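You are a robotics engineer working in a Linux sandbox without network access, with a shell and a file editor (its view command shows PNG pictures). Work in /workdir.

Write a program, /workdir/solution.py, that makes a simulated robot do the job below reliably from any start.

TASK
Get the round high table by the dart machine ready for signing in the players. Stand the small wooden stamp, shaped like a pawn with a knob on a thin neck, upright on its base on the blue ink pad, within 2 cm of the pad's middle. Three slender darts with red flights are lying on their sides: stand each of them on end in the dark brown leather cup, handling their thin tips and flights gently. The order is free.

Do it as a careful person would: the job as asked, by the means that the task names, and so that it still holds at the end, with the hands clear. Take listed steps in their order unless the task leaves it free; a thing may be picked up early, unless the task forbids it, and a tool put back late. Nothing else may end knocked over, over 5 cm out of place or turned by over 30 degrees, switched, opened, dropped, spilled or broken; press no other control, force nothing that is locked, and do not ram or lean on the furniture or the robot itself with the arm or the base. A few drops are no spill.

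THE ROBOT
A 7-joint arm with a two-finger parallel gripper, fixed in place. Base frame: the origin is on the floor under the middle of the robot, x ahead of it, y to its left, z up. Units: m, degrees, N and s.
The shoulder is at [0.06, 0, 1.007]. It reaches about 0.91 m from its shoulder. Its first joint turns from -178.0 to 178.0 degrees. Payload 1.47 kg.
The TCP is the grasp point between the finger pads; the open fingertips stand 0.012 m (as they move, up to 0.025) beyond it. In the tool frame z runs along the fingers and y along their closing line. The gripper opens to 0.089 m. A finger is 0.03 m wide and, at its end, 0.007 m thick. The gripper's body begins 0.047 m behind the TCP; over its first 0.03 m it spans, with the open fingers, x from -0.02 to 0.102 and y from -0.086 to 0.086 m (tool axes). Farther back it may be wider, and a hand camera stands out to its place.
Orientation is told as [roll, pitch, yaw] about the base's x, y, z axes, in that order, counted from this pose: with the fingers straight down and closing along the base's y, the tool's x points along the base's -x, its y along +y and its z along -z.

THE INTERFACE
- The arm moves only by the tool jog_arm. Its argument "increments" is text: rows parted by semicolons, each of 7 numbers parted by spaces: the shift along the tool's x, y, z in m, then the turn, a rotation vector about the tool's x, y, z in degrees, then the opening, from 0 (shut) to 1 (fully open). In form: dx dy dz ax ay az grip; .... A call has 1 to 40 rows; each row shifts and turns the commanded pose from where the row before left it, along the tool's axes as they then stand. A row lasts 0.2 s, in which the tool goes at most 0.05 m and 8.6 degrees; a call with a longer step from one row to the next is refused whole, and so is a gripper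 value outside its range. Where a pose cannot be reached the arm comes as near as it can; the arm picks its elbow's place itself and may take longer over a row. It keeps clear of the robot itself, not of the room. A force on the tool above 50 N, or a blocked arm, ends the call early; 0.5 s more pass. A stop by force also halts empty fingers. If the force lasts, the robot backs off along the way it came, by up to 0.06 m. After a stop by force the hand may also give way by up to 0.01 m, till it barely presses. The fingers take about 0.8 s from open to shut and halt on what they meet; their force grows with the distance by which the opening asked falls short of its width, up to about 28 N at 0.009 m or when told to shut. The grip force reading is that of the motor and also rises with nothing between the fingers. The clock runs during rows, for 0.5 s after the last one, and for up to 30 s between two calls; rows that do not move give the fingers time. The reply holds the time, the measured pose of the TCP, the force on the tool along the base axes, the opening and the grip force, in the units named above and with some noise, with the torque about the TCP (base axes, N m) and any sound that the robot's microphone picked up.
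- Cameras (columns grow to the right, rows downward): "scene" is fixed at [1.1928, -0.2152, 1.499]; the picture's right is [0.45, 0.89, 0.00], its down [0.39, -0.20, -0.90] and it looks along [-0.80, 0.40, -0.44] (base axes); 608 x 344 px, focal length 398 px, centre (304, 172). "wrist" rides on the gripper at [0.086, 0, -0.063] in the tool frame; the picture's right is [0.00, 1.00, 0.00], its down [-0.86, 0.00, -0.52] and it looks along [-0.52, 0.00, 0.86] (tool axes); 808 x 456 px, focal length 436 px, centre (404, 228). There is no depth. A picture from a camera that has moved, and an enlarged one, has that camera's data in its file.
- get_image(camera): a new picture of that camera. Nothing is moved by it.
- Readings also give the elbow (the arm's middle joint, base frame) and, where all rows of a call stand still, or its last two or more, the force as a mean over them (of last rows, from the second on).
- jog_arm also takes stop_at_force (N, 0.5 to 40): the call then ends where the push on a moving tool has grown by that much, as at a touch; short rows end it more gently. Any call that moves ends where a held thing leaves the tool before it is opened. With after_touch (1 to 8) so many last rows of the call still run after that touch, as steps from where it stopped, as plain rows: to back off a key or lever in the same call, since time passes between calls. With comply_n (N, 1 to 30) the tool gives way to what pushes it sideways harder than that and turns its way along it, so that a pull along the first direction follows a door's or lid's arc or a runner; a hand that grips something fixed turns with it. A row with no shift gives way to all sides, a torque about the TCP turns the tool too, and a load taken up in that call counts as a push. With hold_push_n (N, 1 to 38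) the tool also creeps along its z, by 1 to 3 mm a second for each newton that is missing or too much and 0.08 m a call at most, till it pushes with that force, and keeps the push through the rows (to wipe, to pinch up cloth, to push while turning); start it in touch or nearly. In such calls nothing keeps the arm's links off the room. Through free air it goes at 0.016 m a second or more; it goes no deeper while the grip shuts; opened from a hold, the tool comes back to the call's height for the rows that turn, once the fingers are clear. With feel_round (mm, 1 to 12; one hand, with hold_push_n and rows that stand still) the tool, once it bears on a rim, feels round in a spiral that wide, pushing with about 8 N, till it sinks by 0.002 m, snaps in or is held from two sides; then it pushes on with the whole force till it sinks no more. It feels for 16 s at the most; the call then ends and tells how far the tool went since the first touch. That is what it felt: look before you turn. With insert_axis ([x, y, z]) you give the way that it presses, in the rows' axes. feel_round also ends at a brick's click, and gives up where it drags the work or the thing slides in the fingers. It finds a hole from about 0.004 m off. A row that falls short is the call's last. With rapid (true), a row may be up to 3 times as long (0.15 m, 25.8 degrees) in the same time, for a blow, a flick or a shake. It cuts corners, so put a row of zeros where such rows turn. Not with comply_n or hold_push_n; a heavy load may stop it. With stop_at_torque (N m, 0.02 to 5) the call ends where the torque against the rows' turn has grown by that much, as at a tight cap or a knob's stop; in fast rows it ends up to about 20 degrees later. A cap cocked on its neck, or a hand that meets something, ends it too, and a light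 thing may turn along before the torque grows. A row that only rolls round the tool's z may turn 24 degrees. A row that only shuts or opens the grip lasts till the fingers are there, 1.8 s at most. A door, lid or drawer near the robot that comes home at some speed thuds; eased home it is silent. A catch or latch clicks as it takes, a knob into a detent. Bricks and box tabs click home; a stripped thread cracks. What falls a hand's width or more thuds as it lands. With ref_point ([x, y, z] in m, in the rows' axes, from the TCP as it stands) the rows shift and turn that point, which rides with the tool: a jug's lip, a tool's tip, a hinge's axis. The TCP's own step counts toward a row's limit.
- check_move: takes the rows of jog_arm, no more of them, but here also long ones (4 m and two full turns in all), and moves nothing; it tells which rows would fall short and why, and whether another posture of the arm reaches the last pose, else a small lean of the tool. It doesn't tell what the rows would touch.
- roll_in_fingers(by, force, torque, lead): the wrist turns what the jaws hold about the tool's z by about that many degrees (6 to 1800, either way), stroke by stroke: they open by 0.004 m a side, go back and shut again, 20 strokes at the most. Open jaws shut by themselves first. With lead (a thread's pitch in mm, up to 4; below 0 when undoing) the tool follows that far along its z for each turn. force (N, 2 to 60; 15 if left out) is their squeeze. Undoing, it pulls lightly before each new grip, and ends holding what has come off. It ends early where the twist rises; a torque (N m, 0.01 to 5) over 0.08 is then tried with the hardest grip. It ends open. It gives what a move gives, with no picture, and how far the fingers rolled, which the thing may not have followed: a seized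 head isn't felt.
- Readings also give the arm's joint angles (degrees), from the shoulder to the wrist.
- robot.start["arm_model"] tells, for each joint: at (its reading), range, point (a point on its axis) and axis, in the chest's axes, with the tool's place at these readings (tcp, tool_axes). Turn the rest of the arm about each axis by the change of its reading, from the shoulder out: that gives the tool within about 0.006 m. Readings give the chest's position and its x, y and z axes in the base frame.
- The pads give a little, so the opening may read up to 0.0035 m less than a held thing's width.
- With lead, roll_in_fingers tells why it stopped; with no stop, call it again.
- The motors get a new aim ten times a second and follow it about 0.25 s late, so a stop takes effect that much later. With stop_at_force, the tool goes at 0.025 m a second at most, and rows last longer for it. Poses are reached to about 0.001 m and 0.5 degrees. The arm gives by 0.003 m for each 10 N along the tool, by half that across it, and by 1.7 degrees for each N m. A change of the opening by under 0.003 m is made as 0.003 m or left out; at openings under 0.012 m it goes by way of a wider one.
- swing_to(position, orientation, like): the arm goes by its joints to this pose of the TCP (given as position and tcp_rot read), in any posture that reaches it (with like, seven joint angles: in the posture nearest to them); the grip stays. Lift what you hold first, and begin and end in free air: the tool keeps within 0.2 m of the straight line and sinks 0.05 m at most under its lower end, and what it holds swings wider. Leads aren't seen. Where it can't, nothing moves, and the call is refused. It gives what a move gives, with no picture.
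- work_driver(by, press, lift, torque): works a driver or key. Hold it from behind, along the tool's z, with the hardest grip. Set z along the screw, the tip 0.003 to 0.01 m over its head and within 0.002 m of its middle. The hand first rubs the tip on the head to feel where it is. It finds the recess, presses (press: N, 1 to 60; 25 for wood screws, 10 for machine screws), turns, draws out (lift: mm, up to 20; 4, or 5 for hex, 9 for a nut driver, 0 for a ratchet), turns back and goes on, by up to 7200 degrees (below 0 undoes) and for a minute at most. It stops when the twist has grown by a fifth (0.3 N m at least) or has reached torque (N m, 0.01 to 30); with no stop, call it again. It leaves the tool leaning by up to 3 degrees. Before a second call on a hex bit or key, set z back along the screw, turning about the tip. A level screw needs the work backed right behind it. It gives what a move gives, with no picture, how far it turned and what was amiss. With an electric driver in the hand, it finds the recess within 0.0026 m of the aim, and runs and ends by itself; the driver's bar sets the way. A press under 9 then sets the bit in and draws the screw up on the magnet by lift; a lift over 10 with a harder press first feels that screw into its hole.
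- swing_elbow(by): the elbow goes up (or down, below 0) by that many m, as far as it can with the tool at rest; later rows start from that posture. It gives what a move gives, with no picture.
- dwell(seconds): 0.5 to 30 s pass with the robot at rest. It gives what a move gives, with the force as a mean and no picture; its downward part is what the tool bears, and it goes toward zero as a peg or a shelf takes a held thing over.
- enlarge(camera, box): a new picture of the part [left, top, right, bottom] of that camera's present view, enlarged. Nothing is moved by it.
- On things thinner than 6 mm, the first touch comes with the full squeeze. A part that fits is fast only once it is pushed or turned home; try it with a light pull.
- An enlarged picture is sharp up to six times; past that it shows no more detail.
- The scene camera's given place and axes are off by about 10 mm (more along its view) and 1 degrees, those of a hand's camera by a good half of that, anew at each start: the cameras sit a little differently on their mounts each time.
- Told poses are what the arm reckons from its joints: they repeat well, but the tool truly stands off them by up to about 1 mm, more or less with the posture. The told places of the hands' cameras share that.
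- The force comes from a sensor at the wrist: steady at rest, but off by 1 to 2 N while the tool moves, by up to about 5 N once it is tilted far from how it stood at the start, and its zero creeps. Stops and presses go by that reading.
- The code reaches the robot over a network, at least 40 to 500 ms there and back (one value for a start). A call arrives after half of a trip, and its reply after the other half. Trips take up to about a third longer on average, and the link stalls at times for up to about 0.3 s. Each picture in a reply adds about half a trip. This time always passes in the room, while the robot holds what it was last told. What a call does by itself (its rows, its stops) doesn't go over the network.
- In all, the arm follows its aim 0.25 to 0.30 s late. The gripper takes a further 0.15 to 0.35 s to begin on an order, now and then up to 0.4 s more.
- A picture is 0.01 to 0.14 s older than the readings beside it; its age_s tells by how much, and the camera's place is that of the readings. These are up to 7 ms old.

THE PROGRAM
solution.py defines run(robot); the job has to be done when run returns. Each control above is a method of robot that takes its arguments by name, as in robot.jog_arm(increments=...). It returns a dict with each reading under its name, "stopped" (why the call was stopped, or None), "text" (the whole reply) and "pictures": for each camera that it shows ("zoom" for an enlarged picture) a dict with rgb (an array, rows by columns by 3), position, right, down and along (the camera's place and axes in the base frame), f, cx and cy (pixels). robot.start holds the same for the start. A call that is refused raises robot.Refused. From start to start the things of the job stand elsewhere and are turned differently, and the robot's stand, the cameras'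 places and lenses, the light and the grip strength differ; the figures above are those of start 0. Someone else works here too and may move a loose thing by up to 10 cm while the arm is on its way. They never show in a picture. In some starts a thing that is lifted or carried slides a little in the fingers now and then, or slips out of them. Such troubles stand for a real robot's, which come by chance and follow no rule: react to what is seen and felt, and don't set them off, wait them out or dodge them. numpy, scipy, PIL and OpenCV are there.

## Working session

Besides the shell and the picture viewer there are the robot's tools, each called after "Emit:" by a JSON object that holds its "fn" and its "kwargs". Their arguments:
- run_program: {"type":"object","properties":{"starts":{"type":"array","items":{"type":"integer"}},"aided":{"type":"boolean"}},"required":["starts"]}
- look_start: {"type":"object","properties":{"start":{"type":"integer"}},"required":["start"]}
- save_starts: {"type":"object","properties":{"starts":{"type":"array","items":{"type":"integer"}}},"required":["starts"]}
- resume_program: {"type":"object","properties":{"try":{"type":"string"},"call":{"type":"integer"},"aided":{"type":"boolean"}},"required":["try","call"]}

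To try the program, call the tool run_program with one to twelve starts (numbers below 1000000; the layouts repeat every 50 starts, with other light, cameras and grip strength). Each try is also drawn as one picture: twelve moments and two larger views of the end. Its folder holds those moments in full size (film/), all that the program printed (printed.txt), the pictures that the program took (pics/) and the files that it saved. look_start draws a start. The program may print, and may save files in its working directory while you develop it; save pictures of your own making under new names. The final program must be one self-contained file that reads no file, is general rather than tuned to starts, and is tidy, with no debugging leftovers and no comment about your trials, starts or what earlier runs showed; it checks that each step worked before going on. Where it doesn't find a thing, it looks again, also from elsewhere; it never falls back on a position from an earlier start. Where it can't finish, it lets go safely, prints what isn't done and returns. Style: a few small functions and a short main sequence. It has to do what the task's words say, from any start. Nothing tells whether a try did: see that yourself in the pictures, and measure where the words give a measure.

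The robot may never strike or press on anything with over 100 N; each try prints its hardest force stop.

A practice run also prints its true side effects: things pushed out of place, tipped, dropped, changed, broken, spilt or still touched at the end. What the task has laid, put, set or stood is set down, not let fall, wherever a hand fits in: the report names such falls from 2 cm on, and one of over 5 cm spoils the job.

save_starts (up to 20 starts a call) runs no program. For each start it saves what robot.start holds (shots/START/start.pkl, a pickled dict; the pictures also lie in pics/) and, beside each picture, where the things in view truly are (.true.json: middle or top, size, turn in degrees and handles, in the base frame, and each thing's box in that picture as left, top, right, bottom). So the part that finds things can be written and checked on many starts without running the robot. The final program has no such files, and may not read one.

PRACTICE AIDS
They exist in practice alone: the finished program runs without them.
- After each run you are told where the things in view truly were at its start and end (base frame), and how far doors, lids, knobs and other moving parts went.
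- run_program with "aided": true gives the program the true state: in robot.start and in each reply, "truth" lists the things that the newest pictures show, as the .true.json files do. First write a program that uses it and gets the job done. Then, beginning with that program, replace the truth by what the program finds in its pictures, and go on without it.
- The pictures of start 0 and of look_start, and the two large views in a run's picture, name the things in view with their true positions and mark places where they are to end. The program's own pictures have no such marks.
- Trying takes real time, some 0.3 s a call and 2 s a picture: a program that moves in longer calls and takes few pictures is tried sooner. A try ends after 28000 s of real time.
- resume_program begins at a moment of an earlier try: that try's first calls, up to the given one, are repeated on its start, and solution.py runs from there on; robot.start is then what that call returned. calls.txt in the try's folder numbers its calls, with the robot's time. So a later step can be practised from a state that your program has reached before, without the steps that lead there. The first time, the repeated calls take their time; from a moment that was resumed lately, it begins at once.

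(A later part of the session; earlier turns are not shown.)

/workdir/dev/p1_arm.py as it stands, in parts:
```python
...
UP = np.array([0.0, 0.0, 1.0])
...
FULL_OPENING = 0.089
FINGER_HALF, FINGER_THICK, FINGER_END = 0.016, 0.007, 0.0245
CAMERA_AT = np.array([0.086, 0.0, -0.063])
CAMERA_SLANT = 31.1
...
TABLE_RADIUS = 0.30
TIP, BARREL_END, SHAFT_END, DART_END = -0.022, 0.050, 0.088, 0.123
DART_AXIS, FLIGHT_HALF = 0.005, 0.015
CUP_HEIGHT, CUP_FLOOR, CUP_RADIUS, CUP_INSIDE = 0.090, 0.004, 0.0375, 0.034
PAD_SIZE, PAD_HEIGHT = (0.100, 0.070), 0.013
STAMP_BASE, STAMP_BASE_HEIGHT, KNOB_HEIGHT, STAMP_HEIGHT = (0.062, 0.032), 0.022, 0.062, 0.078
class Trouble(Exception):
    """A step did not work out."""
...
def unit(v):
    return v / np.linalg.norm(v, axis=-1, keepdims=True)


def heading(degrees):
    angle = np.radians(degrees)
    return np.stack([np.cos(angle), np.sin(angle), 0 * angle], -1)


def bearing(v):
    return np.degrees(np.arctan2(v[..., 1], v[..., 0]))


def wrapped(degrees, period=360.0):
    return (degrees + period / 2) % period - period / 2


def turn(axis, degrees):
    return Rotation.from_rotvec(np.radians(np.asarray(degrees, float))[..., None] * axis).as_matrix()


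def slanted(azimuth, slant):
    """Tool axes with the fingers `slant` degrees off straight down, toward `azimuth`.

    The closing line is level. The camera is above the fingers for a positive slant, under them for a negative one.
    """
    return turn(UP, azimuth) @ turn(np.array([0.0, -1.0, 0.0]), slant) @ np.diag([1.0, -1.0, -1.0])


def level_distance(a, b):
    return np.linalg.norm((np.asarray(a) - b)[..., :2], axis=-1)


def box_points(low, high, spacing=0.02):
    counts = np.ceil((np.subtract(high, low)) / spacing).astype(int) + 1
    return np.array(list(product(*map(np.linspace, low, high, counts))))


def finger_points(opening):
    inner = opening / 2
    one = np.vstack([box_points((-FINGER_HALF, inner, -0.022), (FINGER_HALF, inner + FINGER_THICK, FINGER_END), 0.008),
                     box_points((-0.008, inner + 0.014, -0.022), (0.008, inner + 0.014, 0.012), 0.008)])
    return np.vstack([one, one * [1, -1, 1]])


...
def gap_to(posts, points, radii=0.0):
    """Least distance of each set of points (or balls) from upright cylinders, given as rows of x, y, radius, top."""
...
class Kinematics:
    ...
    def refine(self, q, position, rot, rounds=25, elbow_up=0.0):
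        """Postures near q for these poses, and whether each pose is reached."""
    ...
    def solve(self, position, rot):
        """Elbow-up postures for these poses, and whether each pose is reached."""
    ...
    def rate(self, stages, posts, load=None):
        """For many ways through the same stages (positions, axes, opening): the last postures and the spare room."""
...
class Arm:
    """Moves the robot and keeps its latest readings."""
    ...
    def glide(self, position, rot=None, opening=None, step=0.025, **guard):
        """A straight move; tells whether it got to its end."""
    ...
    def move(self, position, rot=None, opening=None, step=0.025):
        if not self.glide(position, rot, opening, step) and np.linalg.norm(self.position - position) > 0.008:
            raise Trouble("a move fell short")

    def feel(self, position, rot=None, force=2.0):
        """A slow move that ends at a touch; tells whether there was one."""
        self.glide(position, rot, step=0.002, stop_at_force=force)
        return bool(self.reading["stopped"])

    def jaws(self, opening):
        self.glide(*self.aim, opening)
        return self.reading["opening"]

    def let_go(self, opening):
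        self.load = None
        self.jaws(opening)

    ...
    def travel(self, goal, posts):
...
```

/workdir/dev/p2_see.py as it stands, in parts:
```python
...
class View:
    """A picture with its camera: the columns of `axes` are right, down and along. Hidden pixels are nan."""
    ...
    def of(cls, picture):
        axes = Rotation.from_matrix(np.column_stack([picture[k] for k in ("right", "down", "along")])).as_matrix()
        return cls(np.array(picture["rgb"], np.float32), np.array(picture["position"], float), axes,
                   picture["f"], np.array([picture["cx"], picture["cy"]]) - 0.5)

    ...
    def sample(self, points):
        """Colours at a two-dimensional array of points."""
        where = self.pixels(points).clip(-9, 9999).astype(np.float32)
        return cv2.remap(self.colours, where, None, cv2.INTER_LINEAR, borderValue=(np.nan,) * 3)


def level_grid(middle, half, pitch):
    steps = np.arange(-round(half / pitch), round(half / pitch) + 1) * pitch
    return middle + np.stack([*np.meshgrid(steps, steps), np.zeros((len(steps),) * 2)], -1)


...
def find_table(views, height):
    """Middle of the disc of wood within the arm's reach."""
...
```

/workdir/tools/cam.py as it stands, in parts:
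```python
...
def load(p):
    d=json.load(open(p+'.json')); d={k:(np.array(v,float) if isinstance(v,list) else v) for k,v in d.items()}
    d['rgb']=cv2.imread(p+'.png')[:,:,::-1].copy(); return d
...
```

View /workdir/view/m.png

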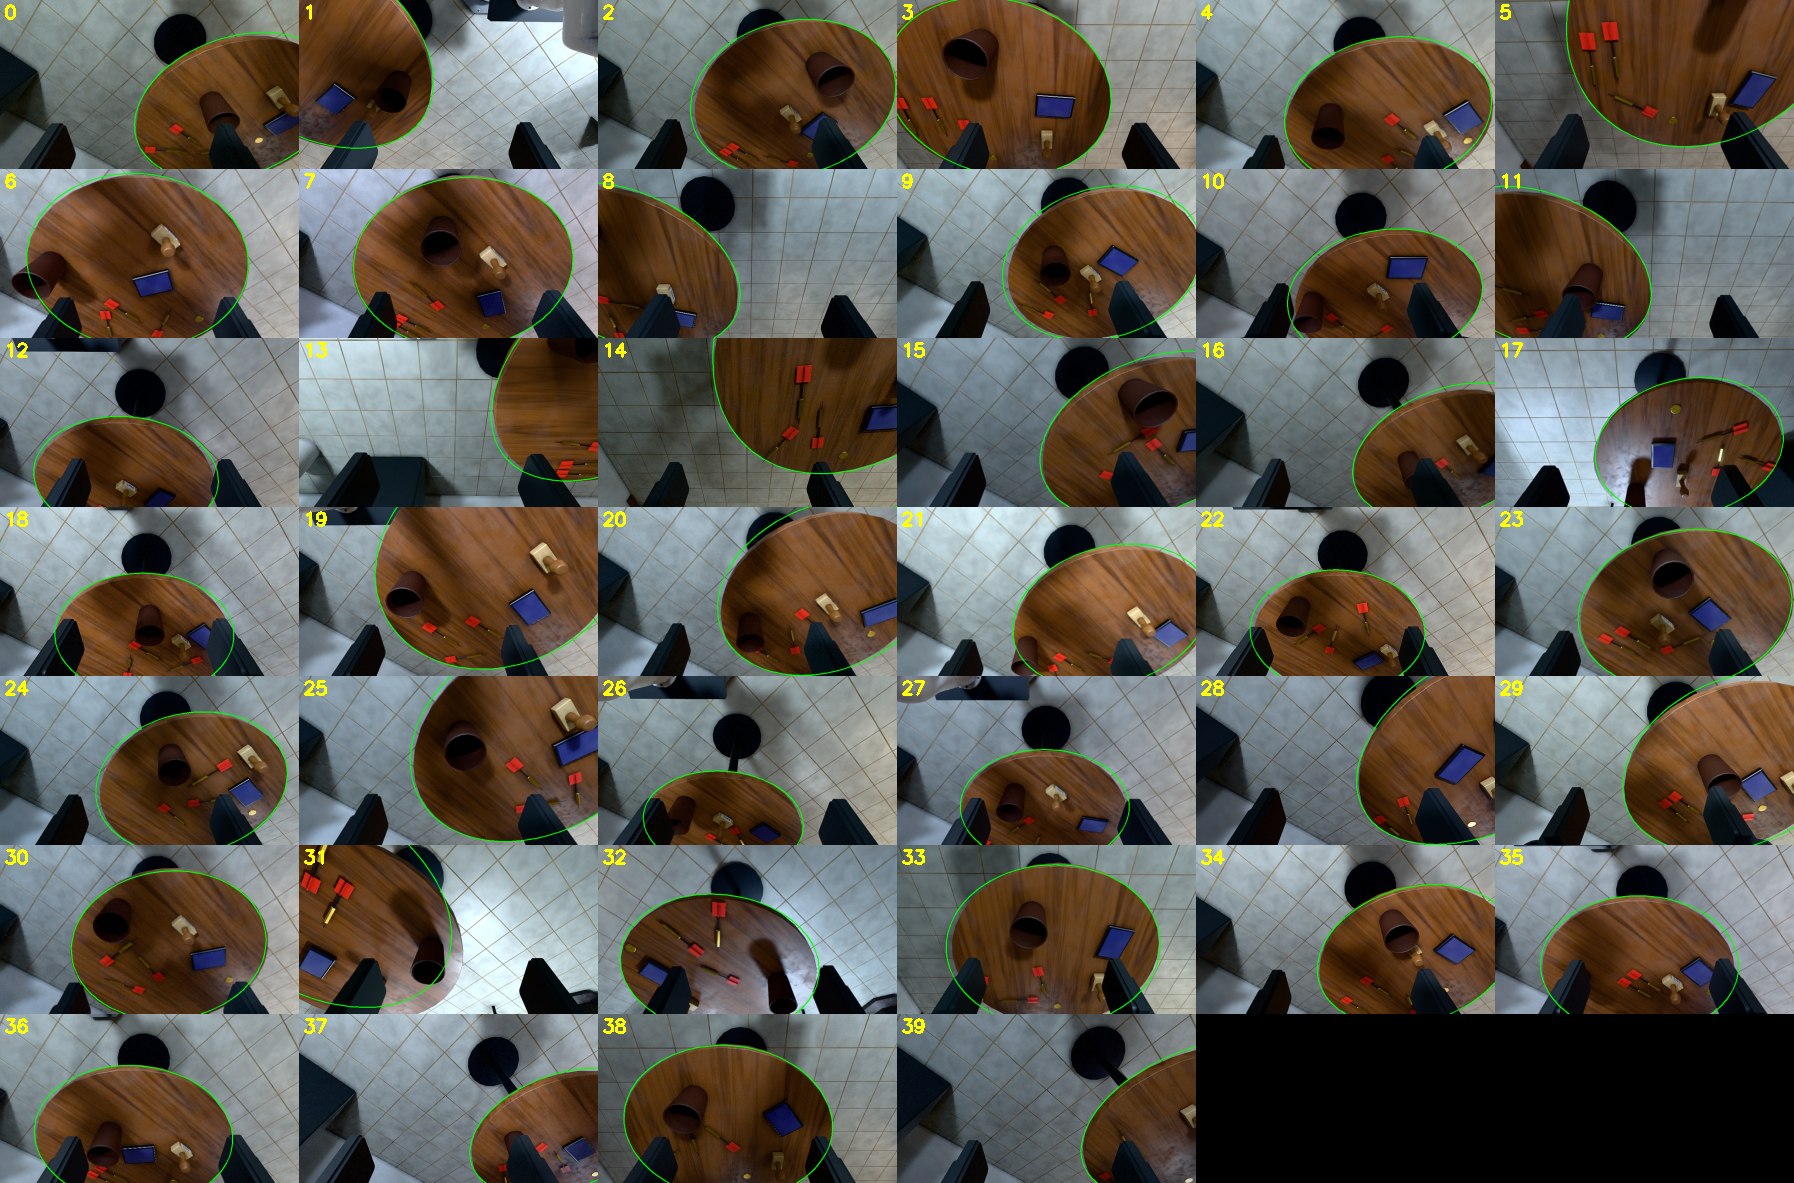

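```bash
cd /workdir; df -h . | tail -1; cat > dev/p3_table.py <<'E'


# ---------------------------------------------------------------- what is where

@dataclass(eq=False)
class Thing:
    """`place` is the middle of its foot, or under a lying dart's barrel front; a dart's `yaw` points to its flight."""
    place: np.ndarray
    yaw: float = 0.0

    def at(self, along):
        return self.place + np.multiply.outer(along, heading(self.yaw))


DART_POSTS = [(s, 0.006, 0.010) for s in np.arange(-0.015, 0.09, 0.012)] + [(0.098, 0.018, 0.010), (0.114, 0.018, 0.010)]


@dataclass
class Table:
    middle: np.ndarray
    cup: Thing = None
    pad: Thing = None
    stamp: Thing = None
    token: Thing = None
    darts: list = field(default_factory=list)  # those that lie on the table
    flights: np.ndarray = field(default_factory=lambda: np.zeros((0, 3)))  # seen above the cup, from its middle

    def posts(self, *without):
        """The table and the things on it as upright cylinders: x, y, radius, top."""
        cup = [(0, CUP_RADIUS, CUP_HEIGHT)] + [(0, 0.055, DART_END + 0.006)] * bool(len(self.flights))
        pad = [(s, 0.043, PAD_HEIGHT) for s in (-0.025, 0.025)]
        stamp = [(s, 0.022, STAMP_BASE_HEIGHT) for s in (-0.016, 0.016)] + [(0, 0.016, STAMP_HEIGHT)]
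        shapes = [(self.cup, cup), (self.pad, pad), (self.stamp, stamp), (self.token, [(0, 0.014, 0.003)])]
        posts = [(*self.middle[:2], TABLE_RADIUS + 0.015, self.middle[2])]
        for thing, shape in shapes + [(dart, DART_POSTS) for dart in self.darts]:
            if thing is not None and thing not in without:
                posts += [(*thing.at(s)[:2], radius, thing.place[2] + top) for s, radius, top in shape]
        return posts

    def stamp_stands(self):
        return None not in (self.stamp, self.pad) and level_distance(self.stamp.place, self.pad.place) < 0.013
E
cat > dev/p5_job.py <<'E'


# ---------------------------------------------------------------- moves that all steps share

LOOKING, NARROW = 0.045, 0.018  # openings
LOW_CORNER = np.array([-FINGER_HALF, 0.0, FINGER_END])  # of a slanted finger
SPARE = 0.004


def inward(arm, position):
    return unit((arm.model.shoulder - position) * [1, 1, 0])


def rise(arm, height, opening=None):
    """Straight up, and in toward the shoulder as far as the arm's reach asks."""
    position, rot = arm.aim
    goals = position + height * UP + np.outer([0, 0.02, 0.04, 0.07, 0.10], inward(arm, position))
    reached = arm.model.refine(np.tile(arm.posture, (len(goals), 1)), goals, rot)[1]
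    arm.move(goals[reached.argmax()], opening=opening)


def approach(arm, position, rot, wide, narrow):
    """Stages on the way to a grip: high and near, both with a free view of the thing, just above it, and there."""
    near = position + 0.04 * UP - 0.08 * rot[:, :, 2] * [1, 1, 0]
    high = near + 0.11 * UP + 0.05 * inward(arm, position)
    return [(high, rot, wide), (near, rot, wide), (position + 0.010 * UP, rot, narrow), (position, rot, narrow)]


def cheapest(cost, spare):
    """Index of the cheapest way that has room, wider room counting for it; None if there is none."""
    cost = np.where(spare > SPARE, cost - 400 * spare.clip(0, 0.02), np.inf)
    return cost.argmin() if np.isfinite(cost.min()) else None


# ---------------------------------------------------------------- the stamp

def stamp_grip(arm, table):
    """Pose in which the fingers take the knob, slanted no more than the reach asks."""
    azimuth, slant = np.array(list(product(np.arange(0.0, 360, 15), (0.0, 15, 30, 42)))).T
    rot, knob = slanted(azimuth, slant), np.tile(table.stamp.place + KNOB_HEIGHT * UP, (len(slant), 1))
    q, spare = arm.model.rate(approach(arm, knob, rot, FULL_OPENING, 0.06), table.posts(table.stamp))
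    ends = np.array([0, 180]) + table.pad.yaw - table.stamp.yaw
    aligned = np.max([stamp_ways(arm, table, slanted(azimuth + spin, slant))[1] for spin in ends], axis=0) > SPARE
    best = cheapest(0.3 * np.abs(slant - 15) + 4 * np.abs(q[:, 6]) + 30 * ~aligned, spare)
    if best is None:
        raise Trouble("the stamp is out of reach")
    return azimuth[best], slant[best]


def stamp_ways(arm, table, rot):
    knob = np.tile(table.pad.place + (PAD_HEIGHT + KNOB_HEIGHT) * UP, (len(rot), 1))
    return arm.model.rate([(knob, rot, 0.06), (knob + 0.025 * UP, rot, 0.06)], table.posts(table.stamp, table.pad))


def close_in(arm, eye, table, find, pose, wide, narrow):
    """Comes down to just above a grip, looking twice on the way; returns the thing as last seen."""
    thing = find()
    for stage in range(3):
        position, rot = pose(thing)
        stages = approach(arm, position[None], rot[None], wide, narrow)
        goal, _, opening = stages[stage]
        if stage == 0:
            arm.jaws(opening)
            arm.travel(arm.model.solve(goal, rot[None])[0][0], table.posts())
        else:
            arm.move(goal[0], rot, opening)
        if stage < 2:
            eye.look(table)
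            before, thing = thing, find()
            if thing is None or level_distance(thing.place, before.place) > 0.012:
                raise Trouble("the thing is no longer where it was")
        if arm.model.rate([(*map(np.array, ([p] for p in pose(thing))), narrow)], table.posts(thing))[1][0] < 0:
            raise Trouble("something is in the hand's way")
    return thing


def take_stamp(arm, eye, table):
    rot = slanted(*stamp_grip(arm, table))
    stamp = close_in(arm, eye, table, lambda: table.stamp, lambda s: (s.place + KNOB_HEIGHT * UP, rot), FULL_OPENING, 0.06)
    arm.move(stamp.place + KNOB_HEIGHT * UP)
    if not 0.02 < arm.jaws(0.0) < 0.034:
        arm.jaws(0.06)
        raise Trouble("the fingers missed the stamp's knob")
    corners = box_points((-0.031, -0.016, 0), (0.031, 0.016, STAMP_BASE_HEIGHT)) @ turn(UP, stamp.yaw).T
    arm.load, table.stamp = (corners - KNOB_HEIGHT * UP) @ rot, None
    rise(arm, 0.03)
    return stamp


def set_stamp_on_pad(arm, eye, table, stamp):
    spin = table.pad.yaw - stamp.yaw + np.arange(0, 360, 15.0)
    rots = turn(UP, spin) @ arm.aim[1]
    for _ in range(4):
        pad = table.pad
        q, spare = stamp_ways(arm, table, rots)
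        best = cheapest(np.abs(wrapped(spin + stamp.yaw - pad.yaw, 180)) + 3 * np.abs(q - arm.posture).sum(1), spare)
        if best is None:
            raise Trouble("the pad is out of reach")
        arm.travel(q[best], table.posts())
        eye.look(table)
        if table.pad is not None and level_distance(table.pad.place, pad.place) < 0.008:
            break
    goal = table.pad.place + (PAD_HEIGHT + KNOB_HEIGHT) * UP
    arm.move(goal + 0.012 * UP)
    if not arm.feel(goal - 0.012 * UP, force=2.5):
        raise Trouble("the stamp met no pad")
    arm.let_go(0.06)
    table.stamp = Thing(table.pad.place + PAD_HEIGHT * UP, stamp.yaw + spin[best])
    rise(arm, 0.10)


# ---------------------------------------------------------------- the darts

ON_SHAFT, ON_BARREL = 0.074, 0.035  # where the fingers' low corner meets a dart
LEAN = 12.0  # of a dart that is let go in the cup, away from the hand


def dart_pose(place, yaw, along, facing, slant, roll):
    """Poses with the fingers on the table, astride a dart. They face its tip (180) or its flight (0)."""
    ahead = heading(yaw + facing)
    rot = turn(ahead, roll) @ slanted(yaw + facing, slant)
    position = place + along * heading(yaw) + DART_AXIS * UP - rot @ LOW_CORNER
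    lowest = position[..., 2] + (rot[..., 2, :] @ finger_points(NARROW).T).min(-1)
    across = np.cross(rot[..., 1], ahead)
    return position + across * ((place[..., 2] - lowest) / across[..., 2])[..., None], rot


def choose_dart_grip(arm, table, dart, along, facings, slants, rolls):
    facing, slant, roll = np.array(list(product(facings, slants, rolls)), float).T
    stages = approach(arm, *dart_pose(dart.place, dart.yaw, along, facing, slant, roll), LOOKING, NARROW)
    q, spare = arm.model.rate(stages, table.posts(dart))
    best = cheapest(2 * np.abs(roll) + 0.2 * np.abs(slant - slants[0]) + np.abs(q[:, 6]), spare)
    return None if best is None else (along, facing[best], slant[best], roll[best])


def cup_grip(arm, table, dart):
    """A grip on the shaft with the fingers slanted toward the tip: only so do they fit into the cup's mouth."""
    return choose_dart_grip(arm, table, dart, ON_SHAFT, [180], [50, 45], [0, -5, 5])


def any_grip(arm, table, dart):
    return choose_dart_grip(arm, table, dart, ON_BARREL, [0, 180], [15, 0, 30, 42, 52], np.arange(-30, 31, 5))


def take_dart(arm, eye, table, dart, grip):
    """Returns the dart as it lay."""
    def find():
        return min(table.darts, key=lambda other: level_distance(other.at(0.06), dart.at(0.06)), default=None)

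    dart = close_in(arm, eye, table, find, lambda d: dart_pose(d.place, d.yaw, *grip), LOOKING, NARROW)
    if not arm.feel(arm.aim[0] - 0.018 * UP):
        raise Trouble("the fingers met no table")
    follow = (NARROW - 0.006) / 2 * abs(arm.rot[2, 1])  # the lower finger leaves the table as the jaws shut
    if follow > 0.001:
        arm.glide(arm.aim[0] - follow * UP)
    if not 0.002 < arm.jaws(0.0) < 0.012:
        arm.jaws(NARROW)
        raise Trouble("the fingers missed the dart")
    table.darts.remove(dart)
    arm.load = (dart.at(np.linspace(0, DART_END, 9)) + DART_AXIS * UP - arm.position) @ arm.rot
    rise(arm, 0.03)
    return dart


def free_spot(arm, table, dart, grip):
    """Where to lay a held dart so that it can be taken for the cup: the posture above that spot, and the dart there."""
    middles = level_grid(table.middle, TABLE_RADIUS, 0.03).reshape(-1, 3)
    middles, yaws = np.repeat(middles, 18, 0), np.tile(np.arange(0, 360, 20.0), len(middles))
    places = middles - 0.05 * heading(yaws)
    outline = places[:, None] + np.linspace(TIP, DART_END, 9)[:, None] * heading(yaws)[:, None]
    posts = table.posts()
    free = (level_distance(outline, table.middle).max(1) < TABLE_RADIUS - 0.05) & (gap_to(posts[1:], outline) > 0.035)
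    cost = level_distance(middles, dart.at(0.05)) + 0.0007 * np.abs(wrapped(yaws - dart.yaw))
    order = np.flatnonzero(free)[cost[free].argsort()]
    for some in np.array_split(order, len(order) // 150 + 1):
        nudged = places[some] - 0.015 * inward(arm, places[some])
        again = approach(arm, *dart_pose(nudged, yaws[some], ON_SHAFT, 180, 50, 0), LOOKING, NARROW)
        position, rot = dart_pose(places[some], yaws[some], *grip)
        q, spare = arm.model.rate([(position, rot, NARROW), (position + 0.03 * UP, rot, NARROW)], posts)
        good = (spare > 0.01) & (arm.model.rate(again, posts)[1] > 0.012)
        if good.any():
            return q[good.argmax()], Thing(places[some][good.argmax()], yaws[some][good.argmax()])
    raise Trouble("there is no free spot to lay the dart on")


def lay_dart_anew(arm, table, dart, grip):
    q, laid = free_spot(arm, table, dart, grip)
    arm.travel(q, table.posts())
    arm.move(arm.aim[0] - 0.018 * UP)
    arm.feel(arm.aim[0] - 0.025 * UP)
    arm.glide(arm.aim[0] + 0.001 * UP)
    arm.let_go(NARROW)
    table.darts.append(laid)
    rise(arm, 0.14)


def cup_stages(table, load, azimuth):
    """Stages that bring a held dart into the cup from each azimuth, how far ahead it ends and how high off the floor."""
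    ahead, front, axis = heading(azimuth), load[0], unit(load[-1] - load[0])
    forward, aside = ahead @ table.flights.T, np.abs(heading(azimuth + 90) @ table.flights.T)
    in_lane = (aside < FLIGHT_HALF + 0.003) | (forward < -0.010)
    reach = np.minimum(0.021, np.where(in_lane, forward, 1).min(1, initial=1) - 0.007)
    foot = reach - (CUP_HEIGHT - CUP_FLOOR) * np.tan(np.radians(LEAN))
    upright = np.degrees(np.arctan2(-axis[0], -axis[2]))

    def pose(along, height, lean):
        rot = slanted(azimuth + 180, lean - upright)
        return table.cup.place + np.multiply(along, ahead.T).T + np.multiply.outer(height, UP) - rot @ front, rot

    position, rot = pose(foot, CUP_FLOOR, LEAN)
    near_rim = table.cup.place + CUP_HEIGHT * UP - (CUP_INSIDE - 0.0025) * ahead
    overlap = FINGER_HALF + 0.002 - np.einsum("ni,ni->n", near_rim - position, rot[:, :, 0])
    gap = np.maximum(0.001, overlap / -rot[:, 2, 0])
    poses = [pose(-0.04, CUP_HEIGHT + 0.055, LEAN), pose(foot - 0.002, CUP_HEIGHT + 0.025, LEAN),
             pose(foot - 0.002, CUP_FLOOR + gap + 0.045, LEAN - 6), pose(foot, CUP_FLOOR + gap, LEAN)]
    return [(*p, NARROW) for p in poses], reach, gap


def choose_cup_side(arm, table):
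    """Azimuth for a held dart. The first two lean 84 degrees apart and the last goes between them."""
    azimuth = np.arange(0.0, 360, 6)
    stages, reach, gap = cup_stages(table, arm.load, azimuth)
    q, spare = arm.model.rate(stages, table.posts(table.cup))
    usable = spare > 2 * SPARE
    cost = 4000 * gap - 2000 * reach + np.abs(q - arm.posture).sum(1)
    if len(table.flights) == 0:
        cost += 30 * ~np.any([np.roll(usable, way * 7) & np.roll(usable, way * 14) for way in (1, -1)], axis=0)
    elif table.darts:
        apart = wrapped(azimuth - bearing(table.flights.mean(0)))
        between = np.round((azimuth - apart / 2) / 6).astype(int) % len(azimuth)
        cost += 0.5 * np.abs(np.abs(apart) - 84) + 15 * ~usable[between]
    best = cheapest(cost, np.where(gap < 0.03, spare, -1))
    if best is None:
        raise Trouble("the hand cannot get a dart into the cup")
    return azimuth[best:best + 1]


def stand_dart_in_cup(arm, eye, table):
    rise(arm, 0.12)
    for _ in range(4):
        cup, azimuth = table.cup, choose_cup_side(arm, table)
        arm.travel(arm.model.solve(*cup_stages(table, arm.load, azimuth)[0][0][:2])[0][0], table.posts())
        eye.look(table)
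        if level_distance(table.cup.place, cup.place) < 0.012:
            break
    stages, reach, gap = cup_stages(table, arm.load, azimuth)
    over, midway, end = [(position[0], rot[0]) for position, rot, _ in stages[1][:0] or stages[1:]]
    arm.move(*over)
    eye.look(table)
    arm.move(*midway, step=0.012)
    touched = arm.feel(*end, force=1.5)
    print("   cup: azimuth", azimuth, "reach", reach, "gap", gap, "touched", touched, arm.position - end[0])
    arm.let_go(0.012)
    position, rot = arm.aim
    arm.move(position - 0.03 * rot[:, 2], step=0.008)
    arm.move(position - 0.05 * rot[:, 2] + 0.005 * UP, opening=0.04, step=0.005)
    arm.move(position - 0.10 * rot[:, 2] + 0.03 * UP, opening=FULL_OPENING)
    table.flights = np.vstack([table.flights, 0.03 * heading(azimuth)])
    eye.look_into_cup(table)


def do_dart(arm, eye, table):
    """Brings one dart into the cup, or else lays one so that it can be taken for the cup."""
    darts = sorted(table.darts, key=lambda dart: level_distance(dart.place, arm.model.shoulder))
    for dart in darts:
        if grip := cup_grip(arm, table, dart):
            take_dart(arm, eye, table, dart, grip)
            return stand_dart_in_cup(arm, eye, table)
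    for dart in darts:
        if grip := any_grip(arm, table, dart):
            return lay_dart_anew(arm, table, take_dart(arm, eye, table, dart, grip), grip)
    raise Trouble("no dart can be reached")
E
cat > dev/aided.py <<'E'
import pickle, time
class Eye:
    def __init__(s, arm): s.arm=arm; s.log=[]
    def snap(s, tag):
        r=s.arm.robot.get_image(camera='wrist')
        s.log.append(dict(tag=tag,reading={k:v for k,v in r.items() if k not in('pictures','text')},arm={k:v for k,v in s.arm.reading.items() if k not in('pictures','text')},load=s.arm.load))
        pickle.dump(s.log,open('log.pkl','wb'))
        return r
    def look(s, table, tag='look'):
        r=s.snap(tag); s.take(table,r['truth']); return r
    def take(s,table,truth):
        for t in truth:
            c=np.array(t['centre']); c[2]=t['foot_top_z'][0]; n=t['name'].split()[-1]
            if n=='dart':
                if t['foot_top_z'][1]>1.015: print('   dart in air',t['centre'],t['tilt'],t['foot_top_z']); continue
                d=Thing(c-0.0615*heading(t['yaw']),t['yaw'])
                table.darts=[o for o in table.darts if level_distance(o.at(.06),c)>0.02]+[d]
            elif n!='stamp' or s.arm.load is None or len(s.arm.load)==9: setattr(table,n,Thing(c,t['yaw']))
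    def scene(s,table):
        table.darts=[]; s.take(table,s.arm.robot.get_image(camera='scene')['truth'])
    def aim(s,table,target,distance,azimuth,slant,posts=None):
        arm=s.arm; out=bearing(target-arm.model.shoulder)
        rot=turn(heading(out-90),np.arange(0,56,5.))@slanted(out+azimuth,slant)
        along=rot@np.array([-np.sin(np.radians(CAMERA_SLANT)),0,np.cos(np.radians(CAMERA_SLANT))])
        posts=posts or table.posts()
        q,spare=arm.model.rate([(target-distance*along-rot@CAMERA_AT,rot,FULL_OPENING)],posts)
        if spare.max()<0.01: print('no view',azimuth); return False
        arm.travel(q[(spare>0.01).argmax()],posts); return True
    def look_into_cup(s,table):
        rim=table.cup.place+CUP_HEIGHT*UP
        s.aim(table,rim,0.24,0,CAMERA_SLANT); v=View.of(s.look(table,'cup')['pictures']['wrist'])
        g=level_grid(table.cup.place+(CUP_HEIGHT+0.005)*UP,0.07,0.001); c=v.sample(g)+8
        red=(np.log(c[...,0]/c[...,1])>1.1)&(c[...,0]>50)
        if red.any(): table.flights=(g[red]-table.cup.place)[::3]
        print('   flights',red.sum())
    def survey(s,table):
        posts=table.posts()+[(*table.middle[:2],TABLE_RADIUS,table.middle[2]+0.1)]
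        out=-inward(s.arm,table.middle)
        for k in (-0.13,0.13):
            if s.aim(table,table.middle+k*out,0.44,0,CAMERA_SLANT,posts): s.look(table,'survey')
        s.scene(table)
        mid=np.mean([d.at(0.06) for d in table.darts],0)
        for d,az,sl in ((0.27,0,55),(0.30,90,10),(0.30,-90,10),(0.36,-140,5)):
            if s.aim(table,mid,d,az,sl): s.look(table,'calib')
class Spy:
    def __init__(s,r): s._r=r; s.start=r.start; s.Refused=r.Refused
    def __getattr__(s,n):
        def f(**kw):
            l=getattr(s._r,n)(**kw)
            if n in('jog_arm','swing_to'):
                extra=[x[:110] for x in l['text'].split('\n') if x.split(':')[0] not in ('time','position','tcp_rot','force','wrist_torque','opening','grip_force','joint angles','elbow','chest position','chest axes','joints allow a turn about the tool\'s z of','mean force')]
                s.line=f"{n[:3]} t{l['time']} {l['position']} F{l['force']} o{l['opening']} q{np.round(l['joint angles']).astype(int).tolist()} {extra or ''}"
                if n=='swing_to': s.line+=' dq%d'%np.abs(np.array(kw['like'])-l['joint angles']).max()
            return l
        return f
_note=Arm.note
def note(s,reading,position,rot):
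    s.reading=reading
    print('     ',s.robot.line,'err',np.round(1000*(s.position-position),1),'%.1f'%np.degrees(Rotation.from_matrix(rot.T@s.rot).magnitude()))
    return _note(s,reading,position,rot)
Arm.note=note
def run(robot):
    arm=Arm(Spy(robot)); eye=Eye(arm)
    table=Table(find_table([View.of(p) for p in robot.start['pictures'].values()],0.987))
    eye.survey(table)
    for k in range(12):
        try:
            t0=time.process_time()
            if not table.stamp_stands():
                print('STAMP'); set_stamp_on_pad(arm,eye,table,take_stamp(arm,eye,table))
                eye.aim(table,table.pad.place,0.28,0,CAMERA_SLANT); eye.look(table,'pad')
            elif table.darts: print('DART'); do_dart(arm,eye,table)
            else: break
            print('cpu %.1f'%(time.process_time()-t0))
        except Trouble as e:
            print('TROUBLE',e)
            if arm.load is not None: break
            rise(arm,0.12); eye.scene(table)
    print('END',[(t['centre'],t['tilt']) for t in robot.get_image(camera='scene')['truth'] if 'dart' in t['name']])
E
cat dev/p1_arm.py dev/p2_see.py dev/p3_table.py dev/p5_job.py dev/aided.py > solution.py; python3 -c "import solution"
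```

```text
/dev/vda        252G  1.5G   80G   2% /
```

Emit:
{"fn": "run_program", "kwargs": {"starts": [0,1], "aided": true}}

```text
start 0: the program crashed; ended at 202 s after 127 calls; force stops 0; side effects: none; picture: runs/006_start0/film.png
truly, at the start (base frame, m): rubber stamp middle [0.485, 0.294, 1.026], turned -135.0 degrees; ink pad middle [0.579, 0.357, 0.994], turned -41.0 degrees; soft-tip dart middle [0.717, 0.192, 0.992], turned 102.0 degrees; dice cup middle [0.506, 0.122, 1.032], turned -144.0 degrees; soft-tip dart middle [0.642, 0.068, 0.992], turned -130.0 degrees; soft-tip dart middle [0.715, -0.003, 0.992], turned -92.0 degrees
truly, at the end (base frame, m): rubber stamp middle [0.58, 0.357, 1.039], turned 140.0 degrees; ink pad middle [0.579, 0.357, 0.994], turned -41.0 degrees; soft-tip dart middle [0.707, 0.158, 0.992], turned 120.0 degrees; dice cup middle [0.506, 0.122, 1.032], turned -144.0 degrees; soft-tip dart middle [0.515, 0.103, 1.051], turned -66.0 degrees; soft-tip dart middle [0.517, 0.114, 1.05], turned -43.0 degrees; brass token middle [0.667, 0.313, 0.988], turned 109.0 degrees
 q[0, 22, 3, 36, 19, 118, -108]  err [ 0.3 -0.3 -0.3] 0.1
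TROUBLE a swing was refused: it found no way there; nothing moved
      jog t201.8 [0.5469, 0.105, 1.2828] F[-0.5, -0.1, -0.2] o0.0447 q[0, 28, 5, 25, 19, 123, -106] ['out of reach, approached as far as the arm can: row 1 (row 1: the arm is stretched; short by 0.019 m and 0.0 d'] err [ 1.000e-01  2.000e-01 -1.143e+02] 0.1
Traceback (most recent call last):
  File "solution.py", line 267, in travel
    reading = self.robot.swing_to(position=position.tolist(), orientation=angles.tolist(),
  File "solution.py", line 693, in f
    l=getattr(s._r,n)(**kw)
Refused: it found no way there; nothing moved

During handling of the above exception, another exception occurred:

Traceback (most recent call last):
  File "solution.py", line 716, in run
    elif table.darts: print('DART'); do_dart(arm,eye,table)
                                     ~~~~~~~^^^^^^^^^^^^^^^
  File "solution.py", line 639, in do_dart
    take_dart(arm, eye, table, dart, grip)
    ~~~~~~~~~^^^^^^^^^^^^^^^^^^^^^^^^^^^^^
  File "solution.py", line 522, in take_dart
    dart = close_in(arm, eye, table, find, lambda d: dart_pose(d.place, d.yaw, *grip), LOOKING, NARROW)
  File "solution.py", line 436, in close_in
    arm.travel(arm.model.solve(goal, rot[None])[0][0], table.posts())
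    ~~~~~~~~~~^^^^^^^^^^^^^^^^^^^^^^^^^^^^^^^^^^^^^^^^^^^^^^^^^^^^^^^
  File "solution.py", line 270, in travel
    raise Trouble(f"a swing was refused: {refusal}")
<run_path>.Trouble: a swing was refused: it found no way there; nothing moved

During handling of the above exception, another exception occurred:

Traceback (most recent call last):
  File "solution.py", line 722, in run
    rise(arm,0.12); eye.scene(table)
    ~~~~^^^^^^^^^^
  File "solution.py", line 391, in rise
    arm.move(goals[reached.argmax()], opening=opening)
    ~~~~~~~~^^^^^^^^^^^^^^^^^^^^^^^^^^^^^^^^^^^^^^^^^^
  File "solution.py", line 229, in move
    raise Trouble("a move fell short")
<run_path>.Trouble: a move fell short

start 1: the program crashed; ended at 217 s after 166 calls; force stops 0; side effects: none; picture: runs/006_start1/film.png
truly, at the start (base frame, m): rubber stamp middle [0.344, -0.489, 1.026], turned 135.0 degrees; ink pad middle [0.342, -0.614, 0.994], turned -51.0 degrees; soft-tip dart middle [0.291, -0.76, 0.992], turned 139.0 degrees; dice cup middle [0.279, -0.419, 1.032], turned -57.0 degrees; soft-tip dart middle [0.198, -0.848, 0.992], turned 53.0 degrees; soft-tip dart middle [0.084, -0.8, 0.992], turned 148.0 degrees
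truly, at the end (base frame, m): rubber stamp middle [0.342, -0.614, 1.039], turned 129.0 degrees; ink pad middle [0.341, -0.614, 0.994], turned -51.0 degrees; soft-tip dart middle [0.281, -0.44, 1.051], turned -86.0 degrees; dice cup middle [0.279, -0.419, 1.032], turned -57.0 degrees; soft-tip dart middle [0.216, -0.859, 0.992], turned 63.0 degrees; soft-tip dart middle [0.257, -0.427, 1.052], turned -156.0 degrees
 74]  err [-0.1  0.1  2.4] 0.2
      jog t208.5 [0.1927, -0.8657, 1.0184] F[-3.4, -1.6, -1.8] o0.0 q[-78, 64, -3, 36, -32, 31, 74] ['stopped in row 1: the held thing left the tool; the commanded pose is now the measured one'] err [ 0.2 -0.1  3. ] 0.4
      jog t209.9 [0.1926, -0.8657, 1.0182] F[-3.1, -1.5, -3.0] o0.0179 q[-78, 64, -3, 36, -32, 31, 74]  err [-0.1  0.  -0.2] 0.1
TROUBLE the fingers missed the dart
      jog t211.9 [0.1871, -0.8261, 1.138] F[-2.9, -1.4, -2.8] o0.0179 q[-77, 47, -2, 47, -30, 37, 70]  err [ 0.5  0.1 -0.4] 0.1
   dart in air [0.281, -0.44, 1.051] 73 [0.991, 1.112]
   dart in air [0.257, -0.427, 1.052] 76 [0.991, 1.112]
DART
TROUBLE no dart can be reached
      jog t214.0 [0.1766, -0.7574, 1.2571] F[-2.7, -1.3, -3.5] o0.0179 q[-76, 30, -1, 55, -27, 45, 65]  err [ 0.6 -0.4 -1.3] 0.1
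   dart in air [0.281, -0.44, 1.051] 73 [0.991, 1.112]
   dart in air [0.257, -0.427, 1.052] 76 [0.991, 1.112]
DART
TROUBLE no dart can be reached
      jog t216.0 [0.1652, -0.6884, 1.3759] F[-3.3, -1.5, -3.3] o0.0179 q[-75, 26, -1, 40, -23, 63, 57]  err [-0.2 -0.6 -2.5] 0.1
   dart in air [0.281, -0.44, 1.051] 73 [0.991, 1.112]
   dart in air [0.257, -0.427, 1.052] 76 [0.991, 1.112]
DART
TROUBLE no dart can be reached
      jog t217.1 [0.1651, -0.6874, 1.3874] F[-2.9, -1.2, -3.2] o0.0179 q[-74, 35, -2, 23, -21, 70, 54] ['out of reach, approached as far as the arm can: row 1 (row 1: the arm is stretched; short by 0.013 m and 0.0 d'] err [  -0.3    0.4 -111. ] 0.1
Traceback (most recent call last):
  File "solution.py", line 716, in run
    elif table.darts: print('DART'); do_dart(arm,eye,table)
                                     ~~~~~~~^^^^^^^^^^^^^^^
  File "solution.py", line 644, in do_dart
    raise Trouble("no dart can be reached")
<run_path>.Trouble: no dart can be reached

During handling of the above exception, another exception occurred:

Traceback (most recent call last):
  File "solution.py", line 722, in run
    rise(arm,0.12); eye.scene(table)
    ~~~~^^^^^^^^^^
  File "solution.py", line 391, in rise
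    arm.move(goals[reached.argmax()], opening=opening)
    ~~~~~~~~^^^^^^^^^^^^^^^^^^^^^^^^^^^^^^^^^^^^^^^^^^
  File "solution.py", line 229, in move
    raise Trouble("a move fell short")
<run_path>.Trouble: a move fell short
```

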